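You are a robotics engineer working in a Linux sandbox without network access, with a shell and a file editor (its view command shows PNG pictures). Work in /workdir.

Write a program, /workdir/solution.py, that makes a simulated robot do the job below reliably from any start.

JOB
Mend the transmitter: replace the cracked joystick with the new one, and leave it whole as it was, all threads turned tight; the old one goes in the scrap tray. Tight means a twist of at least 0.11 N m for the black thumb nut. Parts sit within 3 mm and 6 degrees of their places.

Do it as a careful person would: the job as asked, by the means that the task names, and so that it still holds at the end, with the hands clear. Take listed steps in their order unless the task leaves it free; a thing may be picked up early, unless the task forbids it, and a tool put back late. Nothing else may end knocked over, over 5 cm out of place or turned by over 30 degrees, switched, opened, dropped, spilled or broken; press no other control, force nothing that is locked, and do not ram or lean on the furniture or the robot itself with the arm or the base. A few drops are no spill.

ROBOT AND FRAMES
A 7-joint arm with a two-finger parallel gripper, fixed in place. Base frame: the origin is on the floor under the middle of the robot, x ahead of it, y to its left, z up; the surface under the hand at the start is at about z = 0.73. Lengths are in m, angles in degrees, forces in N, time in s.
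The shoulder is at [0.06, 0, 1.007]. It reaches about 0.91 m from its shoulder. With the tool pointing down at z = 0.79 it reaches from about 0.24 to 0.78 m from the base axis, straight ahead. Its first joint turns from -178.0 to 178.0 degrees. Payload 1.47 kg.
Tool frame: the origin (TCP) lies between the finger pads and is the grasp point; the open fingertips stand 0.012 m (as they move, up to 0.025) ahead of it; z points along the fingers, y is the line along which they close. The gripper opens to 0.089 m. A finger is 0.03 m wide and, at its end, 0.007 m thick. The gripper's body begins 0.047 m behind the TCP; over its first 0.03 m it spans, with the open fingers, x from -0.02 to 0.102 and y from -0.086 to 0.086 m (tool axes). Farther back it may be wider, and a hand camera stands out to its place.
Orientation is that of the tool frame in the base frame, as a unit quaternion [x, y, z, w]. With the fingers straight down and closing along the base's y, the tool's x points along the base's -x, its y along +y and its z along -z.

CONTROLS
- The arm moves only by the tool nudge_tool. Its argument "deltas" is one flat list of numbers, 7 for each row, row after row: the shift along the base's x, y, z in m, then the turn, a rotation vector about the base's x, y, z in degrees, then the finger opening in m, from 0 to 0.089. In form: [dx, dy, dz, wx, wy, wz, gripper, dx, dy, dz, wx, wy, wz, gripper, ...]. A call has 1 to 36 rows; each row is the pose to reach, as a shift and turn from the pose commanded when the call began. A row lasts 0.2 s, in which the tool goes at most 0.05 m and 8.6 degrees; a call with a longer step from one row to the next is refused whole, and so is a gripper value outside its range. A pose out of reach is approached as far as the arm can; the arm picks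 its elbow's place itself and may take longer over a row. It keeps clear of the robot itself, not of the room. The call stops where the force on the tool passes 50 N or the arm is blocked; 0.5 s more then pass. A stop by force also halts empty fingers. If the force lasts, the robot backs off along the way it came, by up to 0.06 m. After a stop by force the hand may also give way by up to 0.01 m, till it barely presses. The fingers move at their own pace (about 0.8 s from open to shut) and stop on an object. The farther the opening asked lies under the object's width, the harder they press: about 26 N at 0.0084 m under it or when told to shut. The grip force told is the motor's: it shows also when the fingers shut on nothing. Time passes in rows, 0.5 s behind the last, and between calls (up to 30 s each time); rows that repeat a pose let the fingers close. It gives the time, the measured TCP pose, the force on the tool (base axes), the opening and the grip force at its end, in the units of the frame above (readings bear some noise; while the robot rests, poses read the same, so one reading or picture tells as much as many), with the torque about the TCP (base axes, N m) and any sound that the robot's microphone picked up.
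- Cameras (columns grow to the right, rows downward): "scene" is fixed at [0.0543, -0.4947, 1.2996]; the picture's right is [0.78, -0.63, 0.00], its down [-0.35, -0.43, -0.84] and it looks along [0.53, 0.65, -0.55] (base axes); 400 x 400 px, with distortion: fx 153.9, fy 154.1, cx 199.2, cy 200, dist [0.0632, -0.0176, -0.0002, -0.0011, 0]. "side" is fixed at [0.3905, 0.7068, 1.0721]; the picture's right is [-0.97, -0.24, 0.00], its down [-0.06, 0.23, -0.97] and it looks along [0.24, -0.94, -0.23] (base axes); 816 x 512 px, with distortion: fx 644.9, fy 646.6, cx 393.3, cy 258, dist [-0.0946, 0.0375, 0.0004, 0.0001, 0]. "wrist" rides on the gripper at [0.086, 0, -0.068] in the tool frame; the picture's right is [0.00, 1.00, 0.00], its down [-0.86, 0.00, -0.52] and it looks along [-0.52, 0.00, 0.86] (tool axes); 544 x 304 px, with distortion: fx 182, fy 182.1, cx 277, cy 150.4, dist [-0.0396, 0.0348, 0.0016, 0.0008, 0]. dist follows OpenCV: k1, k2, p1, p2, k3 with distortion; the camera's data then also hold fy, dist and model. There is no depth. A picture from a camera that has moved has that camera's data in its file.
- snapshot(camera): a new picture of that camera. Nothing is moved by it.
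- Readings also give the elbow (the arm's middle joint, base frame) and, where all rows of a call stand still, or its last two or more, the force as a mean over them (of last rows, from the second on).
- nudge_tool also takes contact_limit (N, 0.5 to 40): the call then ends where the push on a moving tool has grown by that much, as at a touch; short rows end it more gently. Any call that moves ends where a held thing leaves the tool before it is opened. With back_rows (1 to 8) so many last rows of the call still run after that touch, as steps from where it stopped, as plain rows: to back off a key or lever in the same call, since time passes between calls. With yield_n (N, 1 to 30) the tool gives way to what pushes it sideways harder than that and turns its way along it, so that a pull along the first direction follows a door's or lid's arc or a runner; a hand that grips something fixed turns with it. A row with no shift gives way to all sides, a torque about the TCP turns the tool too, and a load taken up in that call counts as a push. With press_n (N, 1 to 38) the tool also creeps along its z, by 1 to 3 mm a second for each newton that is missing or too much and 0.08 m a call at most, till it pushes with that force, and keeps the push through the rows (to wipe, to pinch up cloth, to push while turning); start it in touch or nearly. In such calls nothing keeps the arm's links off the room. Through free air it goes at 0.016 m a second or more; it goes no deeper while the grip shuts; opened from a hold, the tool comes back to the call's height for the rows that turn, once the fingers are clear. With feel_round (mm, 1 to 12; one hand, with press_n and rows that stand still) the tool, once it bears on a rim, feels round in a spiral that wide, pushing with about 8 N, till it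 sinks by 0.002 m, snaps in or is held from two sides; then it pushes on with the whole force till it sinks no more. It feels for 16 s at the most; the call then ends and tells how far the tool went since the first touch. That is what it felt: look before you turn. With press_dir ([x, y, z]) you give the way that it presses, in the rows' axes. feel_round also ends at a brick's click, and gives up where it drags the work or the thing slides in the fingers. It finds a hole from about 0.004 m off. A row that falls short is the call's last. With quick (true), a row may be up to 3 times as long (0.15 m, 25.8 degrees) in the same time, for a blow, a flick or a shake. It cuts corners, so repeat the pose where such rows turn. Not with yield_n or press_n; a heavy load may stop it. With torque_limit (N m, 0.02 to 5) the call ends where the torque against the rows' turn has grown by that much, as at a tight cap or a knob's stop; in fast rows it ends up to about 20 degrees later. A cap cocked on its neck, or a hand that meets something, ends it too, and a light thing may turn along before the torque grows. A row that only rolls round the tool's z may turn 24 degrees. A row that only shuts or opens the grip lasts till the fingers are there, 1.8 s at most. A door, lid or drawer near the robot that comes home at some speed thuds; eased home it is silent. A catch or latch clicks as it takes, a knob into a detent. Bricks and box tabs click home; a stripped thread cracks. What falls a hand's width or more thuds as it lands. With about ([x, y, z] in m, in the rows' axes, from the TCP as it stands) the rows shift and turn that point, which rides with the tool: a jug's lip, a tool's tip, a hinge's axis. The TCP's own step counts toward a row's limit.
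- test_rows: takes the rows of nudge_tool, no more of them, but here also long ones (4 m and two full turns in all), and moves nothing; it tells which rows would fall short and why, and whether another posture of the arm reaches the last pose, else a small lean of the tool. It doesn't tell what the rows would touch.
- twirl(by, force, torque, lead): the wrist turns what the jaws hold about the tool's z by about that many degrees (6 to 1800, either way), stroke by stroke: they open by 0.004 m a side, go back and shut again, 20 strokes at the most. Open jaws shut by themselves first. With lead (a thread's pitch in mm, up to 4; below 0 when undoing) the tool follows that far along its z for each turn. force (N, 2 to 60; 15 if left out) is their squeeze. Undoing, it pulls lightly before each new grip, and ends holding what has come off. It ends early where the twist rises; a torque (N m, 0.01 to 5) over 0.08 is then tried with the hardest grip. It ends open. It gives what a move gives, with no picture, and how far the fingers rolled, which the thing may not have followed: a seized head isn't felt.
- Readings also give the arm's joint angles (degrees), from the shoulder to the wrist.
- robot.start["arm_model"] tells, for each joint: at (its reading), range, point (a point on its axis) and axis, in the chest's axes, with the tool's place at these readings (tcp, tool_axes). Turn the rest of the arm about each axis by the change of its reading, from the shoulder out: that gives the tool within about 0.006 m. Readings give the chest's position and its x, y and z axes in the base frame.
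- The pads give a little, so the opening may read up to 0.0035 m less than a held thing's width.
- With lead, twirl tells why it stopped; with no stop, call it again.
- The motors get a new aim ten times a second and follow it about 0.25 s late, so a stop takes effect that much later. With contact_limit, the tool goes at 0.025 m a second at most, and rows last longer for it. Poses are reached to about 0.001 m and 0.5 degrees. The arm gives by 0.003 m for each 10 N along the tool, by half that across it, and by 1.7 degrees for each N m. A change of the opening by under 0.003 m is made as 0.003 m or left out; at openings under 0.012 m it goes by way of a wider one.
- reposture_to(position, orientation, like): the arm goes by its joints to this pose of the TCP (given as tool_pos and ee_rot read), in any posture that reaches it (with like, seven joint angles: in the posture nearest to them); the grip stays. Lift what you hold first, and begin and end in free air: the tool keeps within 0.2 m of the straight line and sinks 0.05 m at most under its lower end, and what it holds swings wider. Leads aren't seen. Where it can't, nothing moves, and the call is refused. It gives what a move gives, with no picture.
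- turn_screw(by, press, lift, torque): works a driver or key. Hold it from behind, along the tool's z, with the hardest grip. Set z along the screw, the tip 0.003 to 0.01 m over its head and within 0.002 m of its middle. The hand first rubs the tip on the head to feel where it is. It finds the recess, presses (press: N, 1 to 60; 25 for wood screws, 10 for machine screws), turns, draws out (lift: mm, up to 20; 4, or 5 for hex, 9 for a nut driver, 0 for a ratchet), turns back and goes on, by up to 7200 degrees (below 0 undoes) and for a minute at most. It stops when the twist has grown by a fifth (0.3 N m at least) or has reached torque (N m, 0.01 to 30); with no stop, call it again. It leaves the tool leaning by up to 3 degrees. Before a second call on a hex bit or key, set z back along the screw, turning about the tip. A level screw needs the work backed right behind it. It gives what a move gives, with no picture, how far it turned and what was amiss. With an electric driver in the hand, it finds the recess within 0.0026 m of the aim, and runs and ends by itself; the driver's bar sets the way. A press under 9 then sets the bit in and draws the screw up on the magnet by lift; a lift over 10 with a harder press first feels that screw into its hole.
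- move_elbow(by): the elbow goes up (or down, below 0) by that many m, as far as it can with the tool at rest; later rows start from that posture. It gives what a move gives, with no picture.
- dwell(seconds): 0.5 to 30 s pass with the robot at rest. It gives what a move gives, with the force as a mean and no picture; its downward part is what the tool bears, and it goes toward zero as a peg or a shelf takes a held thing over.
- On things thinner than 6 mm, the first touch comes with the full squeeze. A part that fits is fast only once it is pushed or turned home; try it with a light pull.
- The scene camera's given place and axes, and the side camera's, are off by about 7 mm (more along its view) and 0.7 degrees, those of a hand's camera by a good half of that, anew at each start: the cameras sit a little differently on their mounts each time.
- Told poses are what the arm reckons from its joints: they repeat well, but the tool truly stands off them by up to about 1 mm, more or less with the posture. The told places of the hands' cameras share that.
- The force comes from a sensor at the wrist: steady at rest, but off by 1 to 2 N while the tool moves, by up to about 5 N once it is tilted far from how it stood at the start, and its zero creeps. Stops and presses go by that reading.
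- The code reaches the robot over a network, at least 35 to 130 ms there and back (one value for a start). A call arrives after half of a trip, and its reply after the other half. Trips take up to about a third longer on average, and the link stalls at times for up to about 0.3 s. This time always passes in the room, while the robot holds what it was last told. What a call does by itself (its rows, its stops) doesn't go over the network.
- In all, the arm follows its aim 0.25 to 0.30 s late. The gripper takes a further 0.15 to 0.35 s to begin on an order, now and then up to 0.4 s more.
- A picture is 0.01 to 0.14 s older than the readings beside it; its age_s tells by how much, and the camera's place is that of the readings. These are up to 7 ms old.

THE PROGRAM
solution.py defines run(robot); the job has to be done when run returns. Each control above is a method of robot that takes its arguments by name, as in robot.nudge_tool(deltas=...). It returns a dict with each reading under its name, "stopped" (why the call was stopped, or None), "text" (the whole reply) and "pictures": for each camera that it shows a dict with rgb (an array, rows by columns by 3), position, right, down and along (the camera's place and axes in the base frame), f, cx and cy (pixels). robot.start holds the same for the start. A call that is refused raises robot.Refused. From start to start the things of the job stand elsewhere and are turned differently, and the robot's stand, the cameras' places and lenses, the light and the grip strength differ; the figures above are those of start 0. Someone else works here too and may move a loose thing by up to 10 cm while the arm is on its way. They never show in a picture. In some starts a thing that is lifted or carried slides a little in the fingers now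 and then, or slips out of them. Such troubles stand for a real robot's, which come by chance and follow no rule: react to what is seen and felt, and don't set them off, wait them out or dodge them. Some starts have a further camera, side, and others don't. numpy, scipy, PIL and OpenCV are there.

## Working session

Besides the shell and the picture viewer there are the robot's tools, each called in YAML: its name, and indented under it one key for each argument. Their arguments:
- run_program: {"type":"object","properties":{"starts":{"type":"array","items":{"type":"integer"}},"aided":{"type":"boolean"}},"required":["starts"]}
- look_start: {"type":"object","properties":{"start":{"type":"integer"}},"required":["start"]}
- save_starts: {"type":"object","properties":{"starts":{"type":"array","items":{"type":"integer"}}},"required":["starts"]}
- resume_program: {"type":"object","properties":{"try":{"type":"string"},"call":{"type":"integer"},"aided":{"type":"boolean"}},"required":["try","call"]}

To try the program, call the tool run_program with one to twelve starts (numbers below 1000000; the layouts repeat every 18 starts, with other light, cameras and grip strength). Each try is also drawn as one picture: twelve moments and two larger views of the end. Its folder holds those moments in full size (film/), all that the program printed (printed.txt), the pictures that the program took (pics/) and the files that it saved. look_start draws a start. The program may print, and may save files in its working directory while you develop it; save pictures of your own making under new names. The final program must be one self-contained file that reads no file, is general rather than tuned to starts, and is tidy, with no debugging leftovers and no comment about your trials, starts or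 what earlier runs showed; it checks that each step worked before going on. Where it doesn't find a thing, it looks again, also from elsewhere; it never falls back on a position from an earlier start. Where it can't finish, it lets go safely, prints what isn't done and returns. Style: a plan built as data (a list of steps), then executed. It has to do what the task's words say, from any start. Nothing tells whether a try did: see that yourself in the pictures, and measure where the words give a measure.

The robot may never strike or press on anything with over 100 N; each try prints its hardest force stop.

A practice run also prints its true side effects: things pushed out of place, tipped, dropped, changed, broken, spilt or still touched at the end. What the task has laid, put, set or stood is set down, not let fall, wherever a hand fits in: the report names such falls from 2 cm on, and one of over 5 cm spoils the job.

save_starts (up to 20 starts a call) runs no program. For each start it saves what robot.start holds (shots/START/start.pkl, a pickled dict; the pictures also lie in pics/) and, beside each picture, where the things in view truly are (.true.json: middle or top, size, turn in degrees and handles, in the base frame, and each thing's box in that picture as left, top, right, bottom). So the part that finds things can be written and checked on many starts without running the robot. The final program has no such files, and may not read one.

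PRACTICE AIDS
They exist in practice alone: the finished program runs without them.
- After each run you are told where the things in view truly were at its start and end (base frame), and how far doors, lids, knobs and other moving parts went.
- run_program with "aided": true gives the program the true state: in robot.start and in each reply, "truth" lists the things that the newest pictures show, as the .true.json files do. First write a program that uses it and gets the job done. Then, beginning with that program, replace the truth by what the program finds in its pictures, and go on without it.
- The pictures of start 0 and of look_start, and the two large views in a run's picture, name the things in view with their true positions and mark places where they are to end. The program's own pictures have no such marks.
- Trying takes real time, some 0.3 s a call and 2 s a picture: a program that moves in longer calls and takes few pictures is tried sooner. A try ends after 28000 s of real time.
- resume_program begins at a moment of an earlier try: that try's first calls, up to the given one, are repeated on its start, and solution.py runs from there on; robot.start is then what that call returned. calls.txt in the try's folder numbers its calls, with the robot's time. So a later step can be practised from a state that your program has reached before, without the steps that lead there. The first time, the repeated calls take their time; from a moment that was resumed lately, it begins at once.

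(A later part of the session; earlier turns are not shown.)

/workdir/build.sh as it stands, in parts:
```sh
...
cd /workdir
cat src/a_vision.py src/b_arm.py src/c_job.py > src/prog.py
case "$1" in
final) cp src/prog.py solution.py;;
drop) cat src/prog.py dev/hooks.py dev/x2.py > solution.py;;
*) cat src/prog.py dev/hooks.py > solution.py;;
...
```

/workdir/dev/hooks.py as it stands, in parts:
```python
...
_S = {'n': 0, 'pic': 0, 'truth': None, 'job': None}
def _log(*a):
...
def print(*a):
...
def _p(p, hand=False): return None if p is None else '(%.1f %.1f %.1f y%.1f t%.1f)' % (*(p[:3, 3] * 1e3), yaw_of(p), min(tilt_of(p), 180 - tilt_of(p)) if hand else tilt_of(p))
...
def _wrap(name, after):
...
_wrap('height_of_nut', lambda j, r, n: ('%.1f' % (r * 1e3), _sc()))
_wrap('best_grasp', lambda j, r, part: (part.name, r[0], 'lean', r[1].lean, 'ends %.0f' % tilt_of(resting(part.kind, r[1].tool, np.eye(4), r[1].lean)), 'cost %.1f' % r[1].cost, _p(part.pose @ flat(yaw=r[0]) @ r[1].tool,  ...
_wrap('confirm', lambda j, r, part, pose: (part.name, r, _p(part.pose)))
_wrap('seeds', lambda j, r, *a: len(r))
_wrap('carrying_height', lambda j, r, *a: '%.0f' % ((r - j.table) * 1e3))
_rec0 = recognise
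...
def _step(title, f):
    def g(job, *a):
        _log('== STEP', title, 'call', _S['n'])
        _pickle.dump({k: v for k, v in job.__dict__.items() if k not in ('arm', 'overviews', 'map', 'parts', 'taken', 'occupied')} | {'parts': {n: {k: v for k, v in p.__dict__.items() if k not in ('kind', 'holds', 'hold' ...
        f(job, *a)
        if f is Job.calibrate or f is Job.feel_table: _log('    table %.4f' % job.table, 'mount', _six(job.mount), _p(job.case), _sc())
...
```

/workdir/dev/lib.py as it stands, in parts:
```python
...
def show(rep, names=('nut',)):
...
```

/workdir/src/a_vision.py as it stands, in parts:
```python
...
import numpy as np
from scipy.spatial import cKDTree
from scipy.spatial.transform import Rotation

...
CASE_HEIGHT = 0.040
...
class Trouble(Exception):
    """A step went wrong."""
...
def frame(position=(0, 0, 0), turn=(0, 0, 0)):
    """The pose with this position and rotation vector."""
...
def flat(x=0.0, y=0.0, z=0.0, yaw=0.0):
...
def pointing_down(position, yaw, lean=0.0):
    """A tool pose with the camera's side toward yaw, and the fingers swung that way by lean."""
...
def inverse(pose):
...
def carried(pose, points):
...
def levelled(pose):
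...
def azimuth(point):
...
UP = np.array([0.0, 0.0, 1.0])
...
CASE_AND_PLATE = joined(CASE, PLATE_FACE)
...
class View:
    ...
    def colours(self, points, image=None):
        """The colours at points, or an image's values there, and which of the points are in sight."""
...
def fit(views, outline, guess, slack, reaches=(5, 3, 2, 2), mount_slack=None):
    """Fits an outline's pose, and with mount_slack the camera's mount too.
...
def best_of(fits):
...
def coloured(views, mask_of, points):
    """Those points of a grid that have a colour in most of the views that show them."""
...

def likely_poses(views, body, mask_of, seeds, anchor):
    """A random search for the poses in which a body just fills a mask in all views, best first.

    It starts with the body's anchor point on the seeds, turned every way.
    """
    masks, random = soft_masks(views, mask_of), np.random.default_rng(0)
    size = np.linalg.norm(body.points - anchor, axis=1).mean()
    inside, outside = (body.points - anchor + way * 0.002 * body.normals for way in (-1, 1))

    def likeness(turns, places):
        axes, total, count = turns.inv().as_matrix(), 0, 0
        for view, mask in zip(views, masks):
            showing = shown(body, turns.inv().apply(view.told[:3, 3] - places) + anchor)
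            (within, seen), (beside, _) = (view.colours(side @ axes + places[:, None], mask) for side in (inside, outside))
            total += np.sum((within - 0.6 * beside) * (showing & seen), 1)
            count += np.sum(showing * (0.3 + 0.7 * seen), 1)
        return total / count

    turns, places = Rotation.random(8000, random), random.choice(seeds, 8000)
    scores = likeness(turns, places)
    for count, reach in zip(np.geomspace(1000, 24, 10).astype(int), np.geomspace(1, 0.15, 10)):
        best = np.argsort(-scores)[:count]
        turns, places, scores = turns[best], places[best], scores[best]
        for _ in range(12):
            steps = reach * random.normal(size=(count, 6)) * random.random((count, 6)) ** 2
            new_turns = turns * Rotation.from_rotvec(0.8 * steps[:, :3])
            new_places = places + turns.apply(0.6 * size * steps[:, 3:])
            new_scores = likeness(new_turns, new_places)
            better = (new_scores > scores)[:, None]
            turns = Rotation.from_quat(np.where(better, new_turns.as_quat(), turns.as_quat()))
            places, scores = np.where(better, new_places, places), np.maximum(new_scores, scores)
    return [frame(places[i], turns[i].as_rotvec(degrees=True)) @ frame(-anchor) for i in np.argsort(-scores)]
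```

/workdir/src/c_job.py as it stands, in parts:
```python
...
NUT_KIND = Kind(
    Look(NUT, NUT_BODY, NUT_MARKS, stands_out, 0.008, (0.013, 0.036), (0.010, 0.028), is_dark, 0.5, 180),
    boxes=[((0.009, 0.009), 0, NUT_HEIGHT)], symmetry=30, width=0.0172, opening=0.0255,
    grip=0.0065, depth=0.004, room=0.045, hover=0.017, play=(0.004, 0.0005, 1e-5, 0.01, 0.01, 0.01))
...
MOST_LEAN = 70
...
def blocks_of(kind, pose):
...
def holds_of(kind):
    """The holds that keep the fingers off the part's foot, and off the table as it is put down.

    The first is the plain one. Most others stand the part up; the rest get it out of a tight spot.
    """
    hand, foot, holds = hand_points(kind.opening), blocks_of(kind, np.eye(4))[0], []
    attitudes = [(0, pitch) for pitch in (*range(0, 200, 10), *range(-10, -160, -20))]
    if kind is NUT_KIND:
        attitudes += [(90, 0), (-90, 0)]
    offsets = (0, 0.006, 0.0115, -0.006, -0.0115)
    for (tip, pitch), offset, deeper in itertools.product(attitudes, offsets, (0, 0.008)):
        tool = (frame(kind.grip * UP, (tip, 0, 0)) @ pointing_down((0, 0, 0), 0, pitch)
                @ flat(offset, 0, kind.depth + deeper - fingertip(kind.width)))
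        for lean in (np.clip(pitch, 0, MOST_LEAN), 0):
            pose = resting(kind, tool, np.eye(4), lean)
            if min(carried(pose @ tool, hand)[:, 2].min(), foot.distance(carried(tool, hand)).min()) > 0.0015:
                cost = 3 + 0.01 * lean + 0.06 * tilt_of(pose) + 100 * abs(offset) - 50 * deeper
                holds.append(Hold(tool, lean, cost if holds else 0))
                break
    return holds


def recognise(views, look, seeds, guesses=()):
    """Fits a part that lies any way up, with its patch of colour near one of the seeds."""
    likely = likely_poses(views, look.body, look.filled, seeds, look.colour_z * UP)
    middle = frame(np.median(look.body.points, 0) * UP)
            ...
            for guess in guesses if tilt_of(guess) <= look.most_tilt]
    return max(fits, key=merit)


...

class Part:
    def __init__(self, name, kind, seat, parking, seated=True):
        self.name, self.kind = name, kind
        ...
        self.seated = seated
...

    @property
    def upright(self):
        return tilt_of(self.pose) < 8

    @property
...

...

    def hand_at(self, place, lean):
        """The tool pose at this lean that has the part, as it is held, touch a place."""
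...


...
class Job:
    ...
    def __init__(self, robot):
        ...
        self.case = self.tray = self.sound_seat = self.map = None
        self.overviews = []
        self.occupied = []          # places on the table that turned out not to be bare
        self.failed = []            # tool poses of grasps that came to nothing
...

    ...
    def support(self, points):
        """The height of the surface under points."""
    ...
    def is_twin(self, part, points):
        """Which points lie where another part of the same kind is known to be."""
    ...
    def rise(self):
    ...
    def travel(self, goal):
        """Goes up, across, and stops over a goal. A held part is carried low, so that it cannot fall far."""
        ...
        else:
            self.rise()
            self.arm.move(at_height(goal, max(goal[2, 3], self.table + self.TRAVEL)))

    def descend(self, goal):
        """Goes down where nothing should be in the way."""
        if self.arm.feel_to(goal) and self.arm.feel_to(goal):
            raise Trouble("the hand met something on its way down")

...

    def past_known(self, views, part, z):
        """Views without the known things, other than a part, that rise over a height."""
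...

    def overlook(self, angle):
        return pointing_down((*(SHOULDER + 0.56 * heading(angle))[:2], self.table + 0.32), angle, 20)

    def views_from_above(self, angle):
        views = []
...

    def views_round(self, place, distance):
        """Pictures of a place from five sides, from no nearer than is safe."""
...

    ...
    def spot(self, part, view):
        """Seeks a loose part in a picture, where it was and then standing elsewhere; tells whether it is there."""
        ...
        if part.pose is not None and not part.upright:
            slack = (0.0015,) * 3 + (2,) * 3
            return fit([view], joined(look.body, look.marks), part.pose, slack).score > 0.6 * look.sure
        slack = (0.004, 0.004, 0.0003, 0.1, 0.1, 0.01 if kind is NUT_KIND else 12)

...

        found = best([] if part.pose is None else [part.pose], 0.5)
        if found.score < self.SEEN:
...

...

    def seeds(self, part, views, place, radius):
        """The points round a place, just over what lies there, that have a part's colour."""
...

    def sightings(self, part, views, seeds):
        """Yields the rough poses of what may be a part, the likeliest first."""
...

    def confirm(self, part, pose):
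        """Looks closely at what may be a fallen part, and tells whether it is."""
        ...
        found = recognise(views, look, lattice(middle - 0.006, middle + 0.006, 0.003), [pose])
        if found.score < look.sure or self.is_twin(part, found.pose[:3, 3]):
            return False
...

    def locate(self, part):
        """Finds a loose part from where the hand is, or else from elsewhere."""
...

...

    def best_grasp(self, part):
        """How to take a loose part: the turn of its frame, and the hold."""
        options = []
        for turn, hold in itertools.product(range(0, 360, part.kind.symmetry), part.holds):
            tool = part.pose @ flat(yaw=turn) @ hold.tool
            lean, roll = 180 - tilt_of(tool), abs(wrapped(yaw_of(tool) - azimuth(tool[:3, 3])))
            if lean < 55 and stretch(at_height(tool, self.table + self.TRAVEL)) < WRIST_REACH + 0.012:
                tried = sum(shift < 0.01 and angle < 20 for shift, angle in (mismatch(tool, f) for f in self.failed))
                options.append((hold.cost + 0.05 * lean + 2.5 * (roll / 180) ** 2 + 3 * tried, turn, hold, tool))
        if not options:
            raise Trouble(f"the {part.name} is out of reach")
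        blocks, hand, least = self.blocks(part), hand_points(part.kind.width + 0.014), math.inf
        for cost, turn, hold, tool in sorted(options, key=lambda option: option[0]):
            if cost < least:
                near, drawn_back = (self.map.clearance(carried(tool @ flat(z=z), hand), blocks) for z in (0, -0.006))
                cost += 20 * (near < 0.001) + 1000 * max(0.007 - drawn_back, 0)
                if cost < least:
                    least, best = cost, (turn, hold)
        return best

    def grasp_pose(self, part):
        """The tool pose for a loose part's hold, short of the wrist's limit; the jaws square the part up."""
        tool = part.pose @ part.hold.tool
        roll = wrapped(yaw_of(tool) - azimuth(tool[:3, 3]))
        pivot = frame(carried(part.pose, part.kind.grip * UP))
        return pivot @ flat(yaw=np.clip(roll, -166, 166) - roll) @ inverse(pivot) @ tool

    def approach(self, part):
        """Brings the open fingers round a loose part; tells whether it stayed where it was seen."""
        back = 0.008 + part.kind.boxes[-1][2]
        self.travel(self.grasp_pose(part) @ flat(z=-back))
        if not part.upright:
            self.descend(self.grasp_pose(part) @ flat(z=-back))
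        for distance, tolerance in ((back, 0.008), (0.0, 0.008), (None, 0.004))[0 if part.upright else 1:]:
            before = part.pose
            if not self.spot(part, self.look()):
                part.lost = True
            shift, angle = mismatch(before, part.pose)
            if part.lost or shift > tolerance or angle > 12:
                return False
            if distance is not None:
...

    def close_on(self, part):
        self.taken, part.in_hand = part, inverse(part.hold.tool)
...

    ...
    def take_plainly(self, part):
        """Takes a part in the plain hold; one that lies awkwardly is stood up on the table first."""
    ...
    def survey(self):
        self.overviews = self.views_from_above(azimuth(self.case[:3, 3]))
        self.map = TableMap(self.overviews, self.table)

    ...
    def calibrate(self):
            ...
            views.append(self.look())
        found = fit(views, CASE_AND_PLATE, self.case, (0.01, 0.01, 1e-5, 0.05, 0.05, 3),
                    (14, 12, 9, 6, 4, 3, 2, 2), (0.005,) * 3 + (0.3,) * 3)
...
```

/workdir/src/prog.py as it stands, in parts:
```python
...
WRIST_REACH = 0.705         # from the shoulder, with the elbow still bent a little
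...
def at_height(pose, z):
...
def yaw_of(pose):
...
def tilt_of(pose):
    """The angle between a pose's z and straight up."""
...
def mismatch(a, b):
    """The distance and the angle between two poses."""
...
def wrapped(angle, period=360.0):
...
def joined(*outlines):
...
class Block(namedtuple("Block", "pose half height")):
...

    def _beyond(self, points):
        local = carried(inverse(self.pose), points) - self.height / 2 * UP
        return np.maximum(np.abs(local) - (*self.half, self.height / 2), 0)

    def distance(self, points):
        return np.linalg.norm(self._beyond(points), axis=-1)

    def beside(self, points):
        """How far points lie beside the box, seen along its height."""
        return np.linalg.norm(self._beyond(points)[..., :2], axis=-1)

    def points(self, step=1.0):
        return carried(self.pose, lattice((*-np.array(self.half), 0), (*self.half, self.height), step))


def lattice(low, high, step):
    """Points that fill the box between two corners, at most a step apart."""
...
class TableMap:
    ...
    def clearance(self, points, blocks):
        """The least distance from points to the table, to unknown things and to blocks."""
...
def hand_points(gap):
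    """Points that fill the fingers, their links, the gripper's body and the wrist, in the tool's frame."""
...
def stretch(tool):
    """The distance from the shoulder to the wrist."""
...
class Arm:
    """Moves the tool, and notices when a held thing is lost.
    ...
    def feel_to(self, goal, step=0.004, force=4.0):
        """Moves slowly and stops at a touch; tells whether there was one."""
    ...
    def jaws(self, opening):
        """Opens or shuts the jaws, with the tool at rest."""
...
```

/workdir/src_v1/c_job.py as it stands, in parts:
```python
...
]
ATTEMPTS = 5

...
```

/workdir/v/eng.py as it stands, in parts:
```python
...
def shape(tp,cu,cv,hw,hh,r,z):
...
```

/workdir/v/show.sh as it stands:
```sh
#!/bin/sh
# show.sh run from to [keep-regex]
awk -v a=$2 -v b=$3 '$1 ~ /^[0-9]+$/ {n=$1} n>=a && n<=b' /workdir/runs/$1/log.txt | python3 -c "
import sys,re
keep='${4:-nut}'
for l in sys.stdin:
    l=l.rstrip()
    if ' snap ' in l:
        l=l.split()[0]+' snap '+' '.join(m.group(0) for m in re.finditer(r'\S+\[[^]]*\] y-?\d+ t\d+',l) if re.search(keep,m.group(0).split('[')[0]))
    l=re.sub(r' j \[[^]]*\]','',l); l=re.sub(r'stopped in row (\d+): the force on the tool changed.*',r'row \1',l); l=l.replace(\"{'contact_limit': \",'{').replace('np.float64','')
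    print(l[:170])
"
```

```bash
cd /workdir && python - <<'EOF'
def rep(a,b):
    global s
    assert s.count(a)==1,(a,s.count(a))
    s=s.replace(a,b)
def cut(a,b,new):
    global s
    i=s.index(a); j=s.index(b,i); s=s[:i]+new+s[j:]
p='src/a_vision.py'; s=open(p).read()
rep('from scipy.spatial import cKDTree\n','')
rep('''def likely_poses(''','''def darkening(views, earlier, points):
    """For each point of a grid, how many views show it darker than earlier ones from the same places did."""
    votes = 0
    for view, before in zip(views, earlier):
        now, seen = view.colours(points, view.rgb.mean(-1))
        then, _ = before.colours(points, cv2.erode(before.rgb.mean(-1), np.ones((3, 3), np.uint8)))
        votes += seen * np.clip((0.85 - (now + 5) / (then + 5)) / 0.25, 0, 1)
    return votes


def likely_poses(''')
rep('''    It starts with the body's anchor point on the seeds, turned every way.''','''    It starts with the body's anchor point on the seeds, turned every way, and stays near them.''')
rep('''    scores = likeness(turns, places)
''','''    scores, origins = likeness(turns, places), places
''')
rep('turns, places, scores = turns[best], places[best], scores[best]','turns, places, scores, origins = turns[best], places[best], scores[best], origins[best]')
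rep('''            new_scores = likeness(new_turns, new_places)
''','''            new_scores = likeness(new_turns, new_places) - (np.linalg.norm(new_places - origins, axis=1) > size)
''')
open(p,'w').write(s)

p='src/c_job.py'; s=open(p).read()
cut('''    return max(fits, key=merit)''','class Part:','''    return max(fits, key=lambda found: (found.score - 0.3) * math.sqrt(found.samples))


''')
cut('    def past_known(','    def overlook(','')
cut('    def views_from_above(','    def views_round(','''    def views_from(self, poses):
        """Pictures from tool poses that clear all on the table."""
        self.rise()
        self.arm.opening = Arm.WIDE_OPEN
        views = []
        for pose in poses:
            self.travel(pose)
            views.append(self.look())
        return views

''')
cut('    def seeds(','    def locate(','''    def lying_places(self, part, radius):
        """A grid of the points round a part's last place, just over what lies there, where it may be now."""
        points = self.map.points[self.map.free & (np.linalg.norm(self.map.points - part.middle, axis=-1) < radius)]
        points[:, 2] = self.support(points)
        points = points[~self.is_twin(part, points)]
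        return points[:, None] + np.arange(0.005, 0.014 if part.kind is NUT_KIND else 0.06, 0.004)[:, None] * UP

    def by_colour(self, part, views, radius, count):
        """Yields the rough poses of things that have a part's colour and shape."""
        look = part.kind.look
        seeds = coloured(views, look.colour, self.lying_places(part, radius))
        for _ in range(count):
            rough = recognise(views, look, seeds) if len(seeds) else best_of([])
            if rough.score < 0.6 * look.sure:
                return
            yield rough.pose
            seeds = seeds[blocks_of(part.kind, rough.pose)[0].distance(seeds) > 0.012]

    def by_change(self, part, views):
        """Yields the places that have darkened since the first pictures, save those where parts were put."""
        points = self.lying_places(part, 0.5)
        votes = darkening(views, self.overviews + self.close_views, points)
        for other in self.parts.values():
            if other is not part and not (other.seated or other.lost):
                votes[blocks_of(other.kind, other.pose)[0].beside(points) < 0.012] = 0
        for _ in range(3):
            if votes.max() < 1.5:
                return
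            near = np.linalg.norm(points - points[votes == votes.max()][0], axis=-1) < part.kind.look.length[1] / 2
            yield frame(points[near & (votes > 0.8 * votes.max())].mean(0) - part.kind.look.colour_z * UP)
            votes[near] = 0

    def inspect(self, part):
        """Finds a part that may lie any way up: from round its last place, or else from where all was first seen."""
        sure, part.lost = part.kind.look.sure, True
        views = self.views_round(np.array([*part.middle[:2], self.table]), 0.15)
        if any(self.confirm(part, pose, sure) for pose in self.by_colour(part, views, 0.2, 2)):
            return
        views = self.views_from(view.tool for view in self.overviews + self.close_views)
        if not (any(self.confirm(part, pose, 0.85 * sure) for pose in self.by_change(part, views))
                or any(self.confirm(part, pose, sure) for pose in self.by_colour(part, views, 0.5, 3))):
            raise Trouble(f"the {part.name} is not seen lying anywhere in a way that it can be taken")

    def confirm(self, part, pose, least):
        """Looks closely at what may be a fallen part, and tells whether it is."""
        look = part.kind.look
        middle = carried(pose, look.colour_z * UP)
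        views = self.views_round(middle, 0.025 + part.kind.boxes[-1][2])
        found = recognise(views, look, lattice(middle - 0.004, middle + 0.004, 0.002), [pose])
        if found.score < least or self.is_twin(part, found.pose[:3, 3]):
            return False
        part.pose, part.lost = found.pose, False
        if part.upright:
            part.pose = levelled(part.pose)
        elif part.kind is NUT_KIND:
            part.pose = part.pose @ flat(yaw=math.degrees(math.atan2(part.pose[2, 1], part.pose[2, 0])))
        return True

''')
rep('        self.overviews = []\n','        self.overviews, self.close_views = [], []\n')
rep('''        self.overviews = self.views_from_above(azimuth(self.case[:3, 3]))
''','''        self.overviews = self.views_from(self.overlook(azimuth(self.case[:3, 3]) + turn) for turn in (-24, 0, 24))
''')
cut('''        self.rise()
        self.arm.opening = Arm.WIDE_OPEN
        views = []
        for x, y, yaw''','        found = fit(views, CASE_AND_PLATE','''        stands = ((-0.04, 0.08, 0), (-0.02, -0.02, 90), (0, 0, 135), (-0.04, -0.08, 0), (-0.02, 0.02, -90), (0, 0, -135))
        self.close_views = views = self.views_from(
            self.case @ pointing_down((x, y, self.TRAVEL - CASE_HEIGHT), yaw) for x, y, yaw in stands)
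''')
open(p,'w').write(s)
p='dev/hooks.py'; s=open(p).read()
rep("_wrap('seeds', lambda j, r, *a: len(r))\n","""_dk0 = darkening
def darkening(*a):
    r = _dk0(*a); _log('    darkening max %.1f' % r.max()); return r
""")
rep("lambda j, r, part, pose: (part.name, r, _p(part.pose))","lambda j, r, part, pose, least: (part.name, r, least, 'from', _p(pose))")
rep("'overviews', ","'overviews', 'close_views', ")
open(p,'w').write(s)
EOF
cat > dev/x4.py <<'EOF'

# ======== experiment: let nuts fall near edges, many times ========
_rng = np.random.default_rng(int(_time.time() * 1e3) % 2 ** 31)
def _fall(job, name):
    part = job.parts[name]
    job.take_plainly(part)
    if _S.get('fell'):
        _S['fell'] = False; _b.print('  back in hand after', _S['n'] - _S['n0'], 'calls'); return
    k = _rng.integers(4)
    x, y = [(_rng.uniform(-.112, -.088), _rng.uniform(-.08, .08)), (_rng.uniform(-.11, -.085), _rng.uniform(-.08, .08)), (_rng.uniform(-.04, -.02), _rng.choice([-1, 1]) * _rng.uniform(.06, .08)), (_rng.uniform(-.005, .005), _rng.choice([-1, 1]) * .075 + _rng.uniform(-.005, .005))][k]
    job.travel(job.case @ flat(x, y, 0, _rng.uniform(-90, 90)) @ inverse(part.in_hand))
    job.arm.jaws(0.03); job.arm.jaws(0.0); _S['fell'] = True; _S['n0'] = _S['n']
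    print('DEV DROP at %.0f %.0f' % (x * 1e3, y * 1e3))
    raise Trouble('dropped')
PLAN = PLAN[:5] + [('fall', _step('fall', _fall), 'left nut')] * 5 + [PLAN[5]]
ATTEMPTS = 4
EOF
./build.sh; cat src/prog.py dev/hooks.py dev/x4.py > solution.py; python -m pyflakes src/prog.py
```

```text
python3.13: No module named pyflakes
```

run_program:
  starts: [7,9,2,13]
  aided: true

```text
start 7: the program ran to its end; ended at 1328 s after 535 calls; force stops 0; side effects: none; picture: runs/025_start7/film.png
truly, at the start (base frame, m): new joystick middle [0.54, 0.266, 0.758], turned -17.0 degrees; joystick middle [0.622, 0.052, 0.782], turned -90.0 degrees; orange face plate middle [0.622, 0.09, 0.785], turned -90.0 degrees; black thumb nut middle [0.622, 0.165, 0.789], turned -90.0 degrees; black thumb nut middle [0.622, 0.015, 0.789], turned -90.0 degrees; cracked joystick middle [0.622, 0.128, 0.782], turned -90.0 degrees; scrap tray inside top [0.562, -0.142, 0.733], turned -87.0 degrees; grey transmitter middle [0.616, 0.09, 0.765], turned -90.0 degrees; scrap tray middle [0.562, -0.142, 0.742], turned -87.0 degrees
truly, at the end (base frame, m): new joystick middle [0.54, 0.266, 0.758], turned -17.0 degrees; joystick middle [0.622, 0.053, 0.782], turned -90.0 degrees; orange face plate middle [0.622, 0.091, 0.785], turned -89.0 degrees; black thumb nut middle [0.618, 0.021, 0.802], turned 57.0 degrees; black thumb nut middle [0.623, 0.016, 0.789], turned -89.0 degrees; cracked joystick middle [0.622, 0.129, 0.782], turned -90.0 degrees; scrap tray inside top [0.562, -0.142, 0.733], turned -87.0 degrees; grey transmitter middle [0.616, 0.091, 0.765], turned -89.0 degrees; transmitter leaflet middle [0.898, 0.083, 0.863], turned -94.0 degrees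; scrap tray middle [0.562, -0.142, 0.742], turned -87.0 degrees
[67] DEV DROP at 2 74
[67] trouble: dropped
  back in hand after 54 calls
[126] DEV DROP at -4 -70
[126] trouble: dropped
[261] trouble: the left nut is not seen lying anywhere in a way that it can be taken
[397] trouble: the left nut is not seen lying anywhere in a way that it can be taken
[533] trouble: the left nut is not seen lying anywhere in a way that it can be taken
[535] not done: fall; fall; fall; fall; take the left nut off

start 9: the program ran to its end; ended at 657 s after 260 calls; force stops 0; side effects: none; picture: runs/025_start9/film.png
truly, at the start (base frame, m): new joystick middle [0.513, -0.289, 0.758], turned 171.0 degrees; joystick middle [0.441, -0.509, 0.782], turned -135.0 degrees; orange face plate middle [0.468, -0.482, 0.785], turned -135.0 degrees; black thumb nut middle [0.521, -0.429, 0.789], turned -135.0 degrees; black thumb nut middle [0.415, -0.535, 0.789], turned -135.0 degrees; cracked joystick middle [0.495, -0.455, 0.782], turned -135.0 degrees; scrap tray inside top [0.25, -0.704, 0.733], turned -135.0 degrees; grey transmitter middle [0.464, -0.478, 0.765], turned -135.0 degrees
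truly, at the end (base frame, m): new joystick middle [0.513, -0.289, 0.758], turned 171.0 degrees; joystick middle [0.441, -0.508, 0.782], turned -135.0 degrees; orange face plate middle [0.468, -0.482, 0.785], turned -135.0 degrees; black thumb nut middle [0.42, -0.518, 0.791], turned -9.0 degrees; black thumb nut middle [0.415, -0.535, 0.789], turned -135.0 degrees; cracked joystick middle [0.495, -0.455, 0.782], turned -135.0 degrees; scrap tray inside top [0.25, -0.704, 0.733], turned -135.0 degrees; grey transmitter middle [0.464, -0.477, 0.765], turned -135.0 degrees; transmitter leaflet middle [0.561, -0.712, 0.863], turned -140.0 degrees; scrap tray middle [0.25, -0.704, 0.742], turned -135.0 degrees
[68] DEV DROP at 0 -72
[68] trouble: dropped
[246] trouble: the hand met something on its way down
[252] trouble: the hand met something on its way down
[258] trouble: the hand met something on its way down
[260] not done: fall; fall; fall; fall; fall; take the left nut off

start 2: the program ran to its end; ended at 904 s after 397 calls; force stops 0; side effects: none; picture: runs/025_start2/film.png
truly, at the start (base frame, m): new joystick middle [0.765, -0.304, 0.758], turned -97.0 degrees; joystick middle [0.583, -0.439, 0.782], turned -135.0 degrees; orange face plate middle [0.609, -0.412, 0.785], turned -135.0 degrees; black thumb nut middle [0.662, -0.359, 0.789], turned -135.0 degrees; black thumb nut middle [0.556, -0.465, 0.789], turned -135.0 degrees; cracked joystick middle [0.636, -0.385, 0.782], turned -135.0 degrees; scrap tray inside top [0.353, -0.549, 0.733], turned -145.0 degrees; grey transmitter middle [0.605, -0.407, 0.765], turned -135.0 degrees; scrap tray middle [0.353, -0.549, 0.742], turned -145.0 degrees
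truly, at the end (base frame, m): new joystick middle [0.765, -0.304, 0.758], turned -97.0 degrees; joystick middle [0.583, -0.438, 0.782], turned -135.0 degrees; orange face plate middle [0.61, -0.411, 0.785], turned -135.0 degrees; black thumb nut middle [0.541, -0.325, 0.736], turned 38.0 degrees; black thumb nut middle [0.557, -0.465, 0.789], turned -135.0 degrees; cracked joystick middle [0.636, -0.384, 0.782], turned -135.0 degrees; scrap tray inside top [0.353, -0.549, 0.733], turned -145.0 degrees; grey transmitter middle [0.605, -0.407, 0.765], turned -135.0 degrees; scrap tray middle [0.353, -0.549, 0.742], turned -145.0 degrees; transmitter leaflet middle [0.764, -0.565, 0.863], turned -137.0 degrees
[66] DEV DROP at -2 74
[66] trouble: dropped
  back in hand after 36 calls
[107] DEV DROP at -21 -79
[107] trouble: dropped
  back in hand after 37 calls
[149] DEV DROP at -110 11
[149] trouble: dropped
[227] trouble: the hand met something on its way down
[390] trouble: the hand met something on its way down
[395] trouble: the hand met something on its way down
[397] not done: fall; fall; fall; take the left nut off

start 13: the program ran to its end; ended at 984 s after 413 calls; force stops 0; side effects: none; picture: runs/025_start13/film.png
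truly, at the start (base frame, m): new joystick middle [0.623, 0.221, 0.758], turned -126.0 degrees; joystick middle [0.622, 0.002, 0.782], turned -90.0 degrees; orange face plate middle [0.622, 0.04, 0.785], turned -90.0 degrees; black thumb nut middle [0.622, 0.115, 0.789], turned -90.0 degrees; black thumb nut middle [0.622, -0.035, 0.789], turned -90.0 degrees; cracked joystick middle [0.622, 0.078, 0.782], turned -90.0 degrees; scrap tray inside top [0.645, -0.173, 0.733], turned -68.0 degrees; grey transmitter middle [0.616, 0.04, 0.765], turned -90.0 degrees; scrap tray middle [0.645, -0.173, 0.742], turned -68.0 degrees
truly, at the end (base frame, m): new joystick middle [0.623, 0.221, 0.758], turned -126.0 degrees; joystick middle [0.622, 0.002, 0.782], turned -90.0 degrees; orange face plate middle [0.622, 0.04, 0.785], turned -90.0 degrees; black thumb nut middle [0.476, 0.101, 0.736], turned -21.0 degrees; black thumb nut middle [0.622, -0.035, 0.789], turned -90.0 degrees; cracked joystick middle [0.621, 0.078, 0.782], turned -90.0 degrees; grey transmitter middle [0.616, 0.04, 0.765], turned -90.0 degrees; scrap tray middle [0.645, -0.173, 0.742], turned -68.0 degrees; transmitter leaflet middle [0.89, -0.014, 0.863], turned -85.0 degrees
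[48] DEV DROP at 0 75
[48] trouble: dropped
  back in hand after 36 calls
[89] DEV DROP at -85 -54
[89] trouble: dropped
  back in hand after 36 calls
[130] DEV DROP at -32 -79
[130] trouble: dropped
  back in hand after 93 calls
[228] DEV DROP at -93 50
[228] trouble: dropped
  back in hand after 81 calls
[314] DEV DROP at -108 46
[314] trouble: dropped
  back in hand after 90 calls
[413] done: the transmitter is mended
```

```bash
cd /workdir && f(){ v/show.sh $1 $2 $3 nut | grep 'recog\|confirm\|best_grasp\|PRINT\|darkening\|snap\|STOP\|spot\|lower\|free_place' | awk '/snap/{k=$0; sub(/^[0-9]+ /,"",k); if(k==last) next; last=k} {print}' | sed 's/left nut//; s/nut\[[0-9, -]*783\] y-*[0-9]* t0//' | cut -c1-150; }; f 025_start2 149 262 | head -44; echo; f 025_start9 68 130 | head -20
```

```text
PRINT DEV DROP at -110 11
PRINT trouble: dropped
155 snap nut[541, -325, 730] y38 t0 
    recognise 0.38 258 (582.6 -437.5 790.6 y31.9 t99.2) 8s
    recognise 0.35 276 (580.7 -439.5 793.1 y-34.7 t137.5) 8s
    confirm ('', False, 0.5, 'from', '(582.6 -437.5 790.6 y31.9 t99.2)')
    recognise 0.50 247 (632.2 -388.5 780.4 y133.0 t45.9) 8s
    recognise 0.33 263 (632.9 -388.6 780.9 y98.4 t50.0) 8s
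    confirm ('', False, 0.5, 'from', '(632.2 -388.5 780.4 y133.0 t45.9)')
    darkening max 8.4
    recognise 0.61 291 (540.1 -325.6 730.1 y-3.7 t2.3) 7s
    confirm ('', True, 0.425, 'from', '(539.5 -324.5 731.0 y0.0 t0.0)')
    best_grasp ('', 150, 'lean', np.int64(0), 'ends 0', 'cost 4.2', '(530.5 -319.2 757.6 y146.3 t0.0)', 'clr 2.4')
    spot ('', True, '(540.0 -325.6 730.1 y146.3 t0.0)', ([0.86], 1))
    spot ('', True, '(540.7 -325.7 730.1 y146.3 t0.0)', ([0.57], 1))
226 nudge {4.0} t565 (529.2 -321.5 775.3 y159.9 t0.2) g 0.0308 F [0.3, 0.2, 0.4] Tz 0.02  STOP row 3
227 nudge {4.0} t566 (529.5 -322.0 775.3 y159.9 t0.2) g 0.0308 F [0.2, 0.3, 0.4] Tz 0.01  STOP row 2
PRINT trouble: the hand met something on its way down
    best_grasp ('', 330, 'lean', np.int64(0), 'ends 0', 'cost 4.2', '(535.6 -315.4 757.6 y116.3 t0.0)', 'clr 2.0')
    spot ('', True, '(540.2 -325.3 730.1 y116.3 t0.0)', ([0.54, 0.53, 0.46, 0.29], 7))
    spot ('', True, '(540.3 -326.0 730.1 y116.3 t0.0)', ([0.59], 1))
    spot ('', False, '(540.3 -326.0 730.1 y116.3 t0.0)', ([0.47], 1))
    recognise 0.47 272 (583.6 -439.6 786.2 y-170.9 t130.7) 8s
    recognise 0.35 282 (579.3 -440.4 781.2 y-152.5 t28.1) 8s
    confirm ('', False, 0.5, 'from', '(583.6 -439.6 786.2 y-170.9 t130.7)')
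    recognise 0.52 254 (632.2 -387.8 782.3 y122.0 t51.9) 8s

PRINT DEV DROP at 0 -72
PRINT trouble: dropped
74 snap nut[417, -534, 796] y26 t0 
    recognise 0.48 212 (268.3 -622.9 737.3 y-73.7 t57.8) 8s
    recognise 0.21 272 (267.3 -635.2 732.1 y-133.3 t94.0) 8s
    confirm ('', False, 0.5, 'from', '(268.3 -622.9 737.3 y-73.7 t57.8)')
    recognise 0.42 280 (491.6 -459.8 787.1 y-25.9 t80.5) 8s
    recognise 0.38 263 (491.6 -458.8 781.7 y117.5 t57.4) 8s
    confirm ('', False, 0.5, 'from', '(491.6 -459.8 787.1 y-25.9 t80.5)')
    darkening max 4.0
```

```bash
cd /workdir && f(){ v/show.sh $1 $2 $3 nut | grep 'confirm\|best_grasp\|PRINT\|darkening\|snap\|STOP\|spot\|lower\|free_place' | awk '/snap/{k=$0; sub(/^[0-9]+ /,"",k); if(k==last) next; last=k} {print}' | sed 's/left nut//; s/nut\[[0-9, -]*783\] y-*[0-9]* t0//; s/np.int64//' | grep -v 'confirm.*False' | cut -c1-130; }; f 025_start2 262 400 | head -24; echo; f 025_start9 125 260 | head -30; echo; f 025_start13 130 420 | head -60
```

```text
262 snap nut[541, -325, 730] y38 t0 
    darkening max 8.6
    confirm ('', True, 0.425, 'from', '(540.3 -323.5 730.2 y0.0 t0.0)')
    best_grasp ('', 300, 'lean', (0), 'ends 0', 'cost 4.2', '(531.8 -318.1 757.8 y-39.8 t0.0)', 'clr 1.3')
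    spot ('', True, '(541.0 -326.1 730.2 y-39.8 t0.0)', ([1.0], 1))
    spot ('', True, '(540.4 -325.6 730.2 y-39.8 t0.0)', ([0.89], 1))
    spot ('', False, '(540.4 -325.6 730.2 y-39.8 t0.0)', ([0.47, 0.29, 0.29, 0.25], 5))
    darkening max 8.3
    confirm ('', True, 0.425, 'from', '(539.7 -323.5 730.4 y0.0 t0.0)')
    best_grasp ('', 210, 'lean', (0), 'ends 0', 'cost 0.0', '(541.1 -328.2 757.5 y-44.2 t8.5)', 'clr -1.1')
    spot ('', np.True_, '(540.0 -324.2 730.3 y-44.2 t8.5)', ([0.33], 1))
389 nudge {4.0} t888 (542.0 -330.6 778.3 y-44.2 t8.4) g 0.0313 F [-0.3, 0.5, 0.5] Tz 0.01  STOP row 2
390 nudge {4.0} t889 (542.3 -330.7 778.3 y-44.2 t8.4) g 0.0313 F [-0.2, 0.5, 0.3] Tz 0.01  STOP row 2
PRINT trouble: the hand met something on its way down
    best_grasp ('', 30, 'lean', (0), 'ends 0', 'cost 0.0', '(541.1 -328.2 757.5 y-14.2 t8.5)', 'clr -1.5')
394 nudge {4.0} t900 (542.0 -331.3 798.7 y-14.0 t8.7) g 0.0313 F [-0.1, 0.5, 0.5] Tz 0.02  STOP row 19
395 nudge {4.0} t901 (541.8 -331.2 798.7 y-14.0 t8.6) g 0.0313 F [-0.1, 0.4, 0.9] Tz 0.02  STOP row 2
PRINT trouble: the hand met something on its way down
PRINT not done: fall; fall; fall; take the  off

125 snap nut[417, -534, 796] y26 t0 
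    darkening max 4.0
    confirm ('', True, 0.425, 'from', '(386.3 -590.0 732.1 y0.0 t0.0)')
    best_grasp ('', 180, 'lean', (60), 'ends 0', 'cost 4.8', '(400.3 -587.7 755.7 y-134.5 t7.5)', 'clr -0.7')
    spot ('', np.True_, '(414.5 -573.3 733.9 y-134.5 t67.5)', ([0.31], 1))
    spot ('', np.False_, '(414.5 -573.3 733.9 y-134.5 t67.5)', ([0.12], 1))
    darkening max 4.0
    confirm ('', True, 0.425, 'from', '(387.5 -587.5 733.1 y0.0 t0.0)')
    best_grasp ('', 0, 'lean', (0), 'ends 110', 'cost 9.6', '(408.2 -574.9 753.1 y-55.2 t13.6)', 'clr -4.5')
245 nudge {4.0} t623 (405.1 -571.2 810.6 y-55.2 t13.6) g 0.0317 F [-0.5, 0.2, 1.0] Tz 0.0  STOP row 16
246 nudge {4.0} t624 (405.0 -571.4 810.6 y-55.2 t13.5) g 0.0317 F [-0.6, 0.1, 1.3] Tz 0.0  STOP row 3
PRINT trouble: the hand met something on its way down
    best_grasp ('', 180, 'lean', (70), 'ends 50', 'cost 7.8', '(403.8 -568.4 752.9 y124.8 t3.6)', 'clr -2.7')
251 nudge {4.0} t638 (401.6 -569.7 808.0 y135.4 t3.6) g 0.0317 F [0.0, 0.0, 1.0] Tz -0.04  STOP row 17
252 nudge {4.0} t639 (401.5 -569.6 808.0 y135.4 t3.6) g 0.0317 F [0.1, 0.0, 1.3] Tz -0.05  STOP row 3
PRINT trouble: the hand met something on its way down
    best_grasp ('', 180, 'lean', (0), 'ends 70', 'cost 8.3', '(405.3 -570.7 754.4 y-55.2 t53.6)', 'clr -2.4')
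257 nudge {4.0} t653 (394.8 -556.8 819.8 y-55.6 t53.7) g 0.031 F [-0.1, -0.5, 0.7] Tz -0.02  STOP row 14
258 nudge {4.0} t654 (395.3 -557.3 819.4 y-55.6 t54.0) g 0.031 F [0.0, -0.7, 1.2] Tz 0.02  STOP row 3
PRINT trouble: the hand met something on its way down
PRINT not done: fall; fall; fall; fall; fall; take the  off

PRINT DEV DROP at -32 -79
PRINT trouble: dropped
136 snap nut[563, -39, 770] y23 t180 
    confirm ('', True, 0.5, 'from', '(562.3 -39.9 782.5 y-138.5 t177.1)')
    best_grasp ('', 120, 'lean', (70), 'ends 110', 'cost 11.5', '(558.5 -50.6 797.2 y-107.7 t0.5)', 'clr 2.6')
    spot ('', np.True_, '(561.9 -39.7 782.7 y72.3 t179.5)', ([0.82], 1))
    spot ('', np.True_, '(561.9 -39.7 782.7 y72.3 t179.5)', ([0.65], 1))
    free_place (470.0 105.0 729.7 y-75.6 t0.0)
168 snap nut[471, 100, 798] y32 t110 
170 nudge {3.0} t486 (467.7 114.4 758.8 y-75.8 t70.0) g 0.0179 F [1.3, -0.3, 1.5] Tz -0.15  STOP row 15
    lower 1.1
177 snap nut[468, 102, 727] y12 t90 
    confirm ('', True, 0.5, 'from', '(466.0 108.2 738.2 y-166.4 t90.2)')
    best_grasp ('', 180, 'lean', (70), 'ends 20', 'cost 6.0', '(469.9 90.6 759.6 y-78.4 t0.2)', 'clr 5.3')
    spot ('', np.True_, '(466.3 108.2 738.6 y-78.4 t89.8)', ([0.79], 1))
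    spot ('', np.True_, '(466.3 108.2 738.6 y-78.4 t89.8)', ([0.75], 1))
    free_place (470.0 105.0 729.7 y-75.6 t0.0)
208 snap nut[471, 103, 801] y-7 t20 
210 nudge {3.0} t570 (467.0 118.4 757.3 y-75.4 t70.2) g 0.0168 F [2.0, -0.5, 1.3] Tz -0.21  STOP row 14
    lower 1.5
214 snap nut[470, 106, 730] y-8 t0 
    spot ('', True, '(470.1 106.1 729.7 y-75.6 t0.0)', ([0.72], 1))
    best_grasp ('', 90, 'lean', (0), 'ends 0', 'cost 0.0', '(470.1 106.1 757.2 y14.4 t0.0)', 'clr 2.9')
    spot ('', True, '(469.3 106.2 729.7 y14.4 t0.0)', ([0.97], 1))
    spot ('', True, '(468.9 106.0 729.7 y14.4 t0.0)', ([0.92], 1))
    spot ('', True, '(469.3 105.9 729.8 y14.4 t0.0)', ([0.89], 1))
223 snap nut[469, 106, 747] y-8 t0 
PRINT DEV DROP at -93 50
PRINT trouble: dropped
234 snap nut[489, 105, 727] y164 t90 
    confirm ('', True, 0.5, 'from', '(490.1 110.4 737.6 y-15.5 t90.3)')
    best_grasp ('', 270, 'lean', (0), 'ends 90', 'cost 8.4', '(488.3 104.0 759.0 y-15.1 t0.5)', 'clr 4.5')
    spot ('', False, '(490.0 110.5 738.1 y-15.1 t90.5)', ([0.0], 1))
    confirm ('', True, 0.5, 'from', '(489.5 109.7 736.1 y-0.8 t74.0)')
    best_grasp ('', 180, 'lean', (70), 'ends 10', 'cost 5.5', '(484.3 90.3 757.9 y-106.3 t7.9)', 'clr 1.8')
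    spot ('', np.True_, '(490.1 110.2 738.4 y-106.3 t87.9)', ([0.95], 1))
    spot ('', np.True_, '(490.1 110.2 738.4 y-106.3 t87.9)', ([0.75], 1))
    free_place (470.0 105.0 729.7 y-75.6 t0.0)
294 snap nut[471, 104, 804] y-145 t12 
296 nudge {3.0} t747 (466.2 119.0 755.6 y-75.8 t69.9) g 0.0168 F [1.0, -0.5, 1.7] Tz -0.11  STOP row 15
    lower 0.5
300 snap nut[470, 106, 730] y-145 t0 
    spot ('', True, '(469.9 105.5 729.7 y-75.6 t0.0)', ([1.0], 1))
    best_grasp ('', 90, 'lean', (0), 'ends 0', 'cost 0.0', '(469.9 105.5 757.2 y14.4 t0.0)', 'clr 2.9')
    spot ('', True, '(469.2 105.8 729.7 y14.4 t0.0)', ([1.0], 1))
    spot ('', True, '(469.4 106.1 729.7 y14.4 t0.0)', ([1.0], 1))
    spot ('', True, '(469.2 105.8 729.7 y14.4 t0.0)', ([0.86], 1))
309 snap nut[470, 106, 747] y-142 t0 
PRINT DEV DROP at -108 46
PRINT trouble: dropped
320 snap nut[500, 91, 725] y-79 t47 
    confirm ('', True, 0.5, 'from', '(502.1 87.5 733.4 y-161.8 t46.9)')
    best_grasp ('', 0, 'lean', (0), 'ends 30', 'cost 5.4', '(491.2 100.2 756.4 y-50.0 t17.3)', 'clr -1.2')
    spot ('', np.True_, '(501.9 87.4 733.7 y-50.0 t47.3)', ([0.89], 1))
358 nudge {4.0} t878 (490.9 100.7 757.6 y-49.9 t17.5) g 0.0312 F [1.0, -0.2, 1.1] Tz -0.01  STOP row 6
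    spot ('', np.True_, '(501.9 87.4 733.7 y-50.0 t47.3)', ([0.33], 1))
    free_place (475.0 100.0 729.7 y-0.1 t0.0)
365 snap nut[473, 100, 793] y-25 t29 
367 nudge {3.0} t895 (466.1 99.6 760.4 y-0.3 t0.0) g 0.0168 F [0.9, -0.3, 1.4] Tz 0.02  STOP row 13
    lower 1.1
```

```bash
cd /workdir && python - <<'EOF'
def rep(a,b):
    global s
    assert s.count(a)==1,(a,s.count(a))
    s=s.replace(a,b)
def cut(a,b,new):
    global s
    i=s.index(a); j=s.index(b,i); s=s[:i]+new+s[j:]
p='src/b_arm.py'; s=open(p).read()
cut('    def _beyond(','    def points(','''    def _beyond(self, points):
        local = carried(inverse(self.pose), points) - self.height / 2 * UP
        return np.abs(local) - (*self.half, self.height / 2)

    def distance(self, points):
        """How far points lie outside the box; below zero inside it."""
        beyond = self._beyond(points)
        return np.linalg.norm(np.maximum(beyond, 0), axis=-1) + np.minimum(beyond.max(-1), 0)

    def beside(self, points):
        """How far points lie beside the box, seen along its height."""
        return np.linalg.norm(np.maximum(self._beyond(points)[..., :2], 0), axis=-1)

''')
open(p,'w').write(s)

p='src/c_job.py'; s=open(p).read()
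rep('is_dark, 0.5, 180),','is_dark, 0.46, 180),')
rep('''        return tilt_of(self.pose) < 8
''','''        return math.radians(tilt_of(self.pose)) * math.hypot(*self.kind.boxes[0][0]) < 0.0035
''')
rep('''    def hand_at(self, place, lean):''','''    def hand_round(self, pose, hold):
        """The tool pose for a hold on the part at a pose, short of the wrist's limit; the jaws square it up."""
        tool = pose @ hold.tool
        roll = wrapped(yaw_of(tool) - azimuth(tool[:3, 3]))
        pivot = carried(pose, self.kind.grip * UP)
        return flat(*pivot, np.clip(roll, -166, 166) - roll) @ flat(*-pivot) @ tool

    def hand_at(self, place, lean):''')
rep('''        if self.arm.feel_to(goal) and self.arm.feel_to(goal):
''','''        if self.arm.feel_to(goal) and self.arm.feel_to(goal) and mismatch(self.arm.pose, goal)[0] > 0.003:
''')
rep('''            slack = (0.0015,) * 3 + (2,) * 3
            return fit([view], joined(look.body, look.marks), part.pose, slack).score > 0.6 * look.sure
''','''            found = fit([view], joined(look.body, look.marks), part.pose, (0.0015,) * 3 + (2,) * 3)
            return found.score > 0.6 * look.sure or not found.samples
''')
rep('[part.pose], 0.5)','[part.pose], 0.4)')
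rep('0.014 if part.kind is NUT_KIND else 0.06','0.018 if part.kind is NUT_KIND else 0.06')
rep('def by_colour(self, part, views, radius, count):','def by_colour(self, part, views, radius):')
rep('for _ in range(count):\n            rough','for _ in range(3):\n            rough')
rep('if votes.max() < 1.5:','if votes.max() < 1.8:')
cut('    def inspect(','    def confirm(','''    def sightings(self, part):
        """Yields the rough poses of what may be a lost part. A nut is too like other dark things to go by colour first."""
        stands = [view.tool for view in self.overviews + self.close_views]
        if part.kind is NUT_KIND:
            yield from self.by_change(part, self.views_from(stands))
        yield from self.by_colour(part, self.views_round(np.array([*part.middle[:2], self.table]), 0.15), 0.2)
        yield from self.by_colour(part, self.views_from(stands), 0.5)

    def inspect(self, part):
        """Finds a part that may lie any way up."""
        part.lost = True
        if not any(self.confirm(part, pose) for pose in self.sightings(part)):
            raise Trouble(f"the {part.name} is not seen lying anywhere in a way that it can be taken")

''')
rep('def confirm(self, part, pose, least):','def confirm(self, part, pose):')
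rep('if found.score < least or self.is_twin','if found.score < look.sure or self.is_twin')
cut('    def best_grasp(','    def close_on(','''    def best_grasp(self, part):
        """How to take a loose part: the turn of its frame, and the hold."""
        options = []
        for turn, hold in itertools.product(range(0, 360, part.kind.symmetry), part.holds):
            tool = part.hand_round(part.pose @ flat(yaw=turn), hold)
            lean, roll = 180 - tilt_of(tool), abs(wrapped(yaw_of(tool) - azimuth(tool[:3, 3])))
            if lean < 55 and stretch(at_height(tool, self.table + self.TRAVEL)) < WRIST_REACH + 0.012:
                tried = sum(shift < 0.01 and angle < 20 for shift, angle in (mismatch(tool, f) for f in self.failed))
                options.append((hold.cost + 0.05 * lean + 2.5 * (roll / 180) ** 2 + 4 * tried, turn, hold, tool))
        if not options:
            raise Trouble(f"the {part.name} is out of reach")
        blocks, hand, least = self.blocks(part), hand_points(part.kind.width + 0.014), math.inf
        for cost, turn, hold, tool in sorted(options, key=lambda option: option[0]):
            for back, wanted in ((0, 0.002), (0.006, 0.006), (0.025, 0.006)):
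                if cost < least:
                    cost += 1500 * max(wanted - self.map.clearance(carried(tool @ flat(z=-back), hand), blocks), 0)
            if cost < least:
                least, best = cost, (turn, hold)
        return best

    def approach(self, part):
        """Brings the open fingers round a loose part; tells whether it stayed where it was seen."""
        def hand(back):
            return part.hand_round(part.pose, part.hold) @ flat(z=-back)

        def stayed(tolerance):
            before = part.pose
            part.lost = not self.spot(part, self.look())
            shift, angle = mismatch(before, part.pose)
            return not part.lost and shift < tolerance and angle < 12

        self.travel(hand(0.008 + part.kind.boxes[-1][2]))
        if part.upright and not stayed(0.008):
            return False
        self.descend(hand(0.008 + part.kind.boxes[-1][2]))
        if not stayed(0.008):
            return False
        self.descend(hand(0))
        return stayed(0.004)

    def take_loose(self, part):
        for _ in range(6):
            if part.lost:
                self.inspect(part)
            turn, part.hold = self.best_grasp(part)
            part.pose = part.pose @ flat(yaw=turn)
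            self.failed.append(part.hand_round(part.pose, part.hold))
            self.rise()
            self.arm.opening = part.kind.width + 0.014
            if self.approach(part):
                self.close_on(part)
                self.failed.clear()
                return
        raise Trouble(f"the {part.name} could not be taken")

''')
rep('(np.clip(pitch, 0, MOST_LEAN), 0)','(min(max(pitch, 0), MOST_LEAN), 0)')
open(p,'w').write(s)
p='dev/hooks.py'; s=open(p).read()
rep("lambda j, r, part, pose, least: (part.name, r, least, 'from', _p(pose))","lambda j, r, part, pose: (part.name, r, 'from', _p(pose))")
s=s.replace("part.pose @ flat(yaw=r[0]) @ r[1].tool","part.hand_round(part.pose @ flat(yaw=r[0]), r[1])")
open(p,'w').write(s)
p='dev/x4.py'; s=open(p).read()
rep("(_rng.uniform(-.04, -.02), _rng.choice([-1, 1]) * _rng.uniform(.06, .08)), (_rng.uniform(-.005, .005), _rng.choice([-1, 1]) * .075 + _rng.uniform(-.005, .005))","(_rng.uniform(-.04, -.02), _rng.uniform(.06, .08)), (_rng.uniform(-.012, .002), .075 + _rng.uniform(-.004, .004))")
rep("ATTEMPTS = 4","ATTEMPTS = 5")
open(p,'w').write(s)
EOF
./build.sh; cat src/prog.py dev/hooks.py dev/x4.py > solution.py
cat > v/f.sh <<'EOF'
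#!/bin/sh
/workdir/v/show.sh $1 $2 $3 ${4:-nut} | grep 'confirm\|best_grasp\|PRINT\|darkening\|snap\|STOP\|spot\|lower\|free_place\|recog\|check_grip' | awk '/snap/{k=$0; sub(/^[0-9]+ /,"",k); if(k==last) next; last=k} {print}' | sed "s/'left nut', //; s/nut\[[0-9, -]*783\] y-*[0-9]* t0//; s/np\.//" | cut -c1-130
EOF
chmod +x v/f.sh
```

```text
(no output)
```

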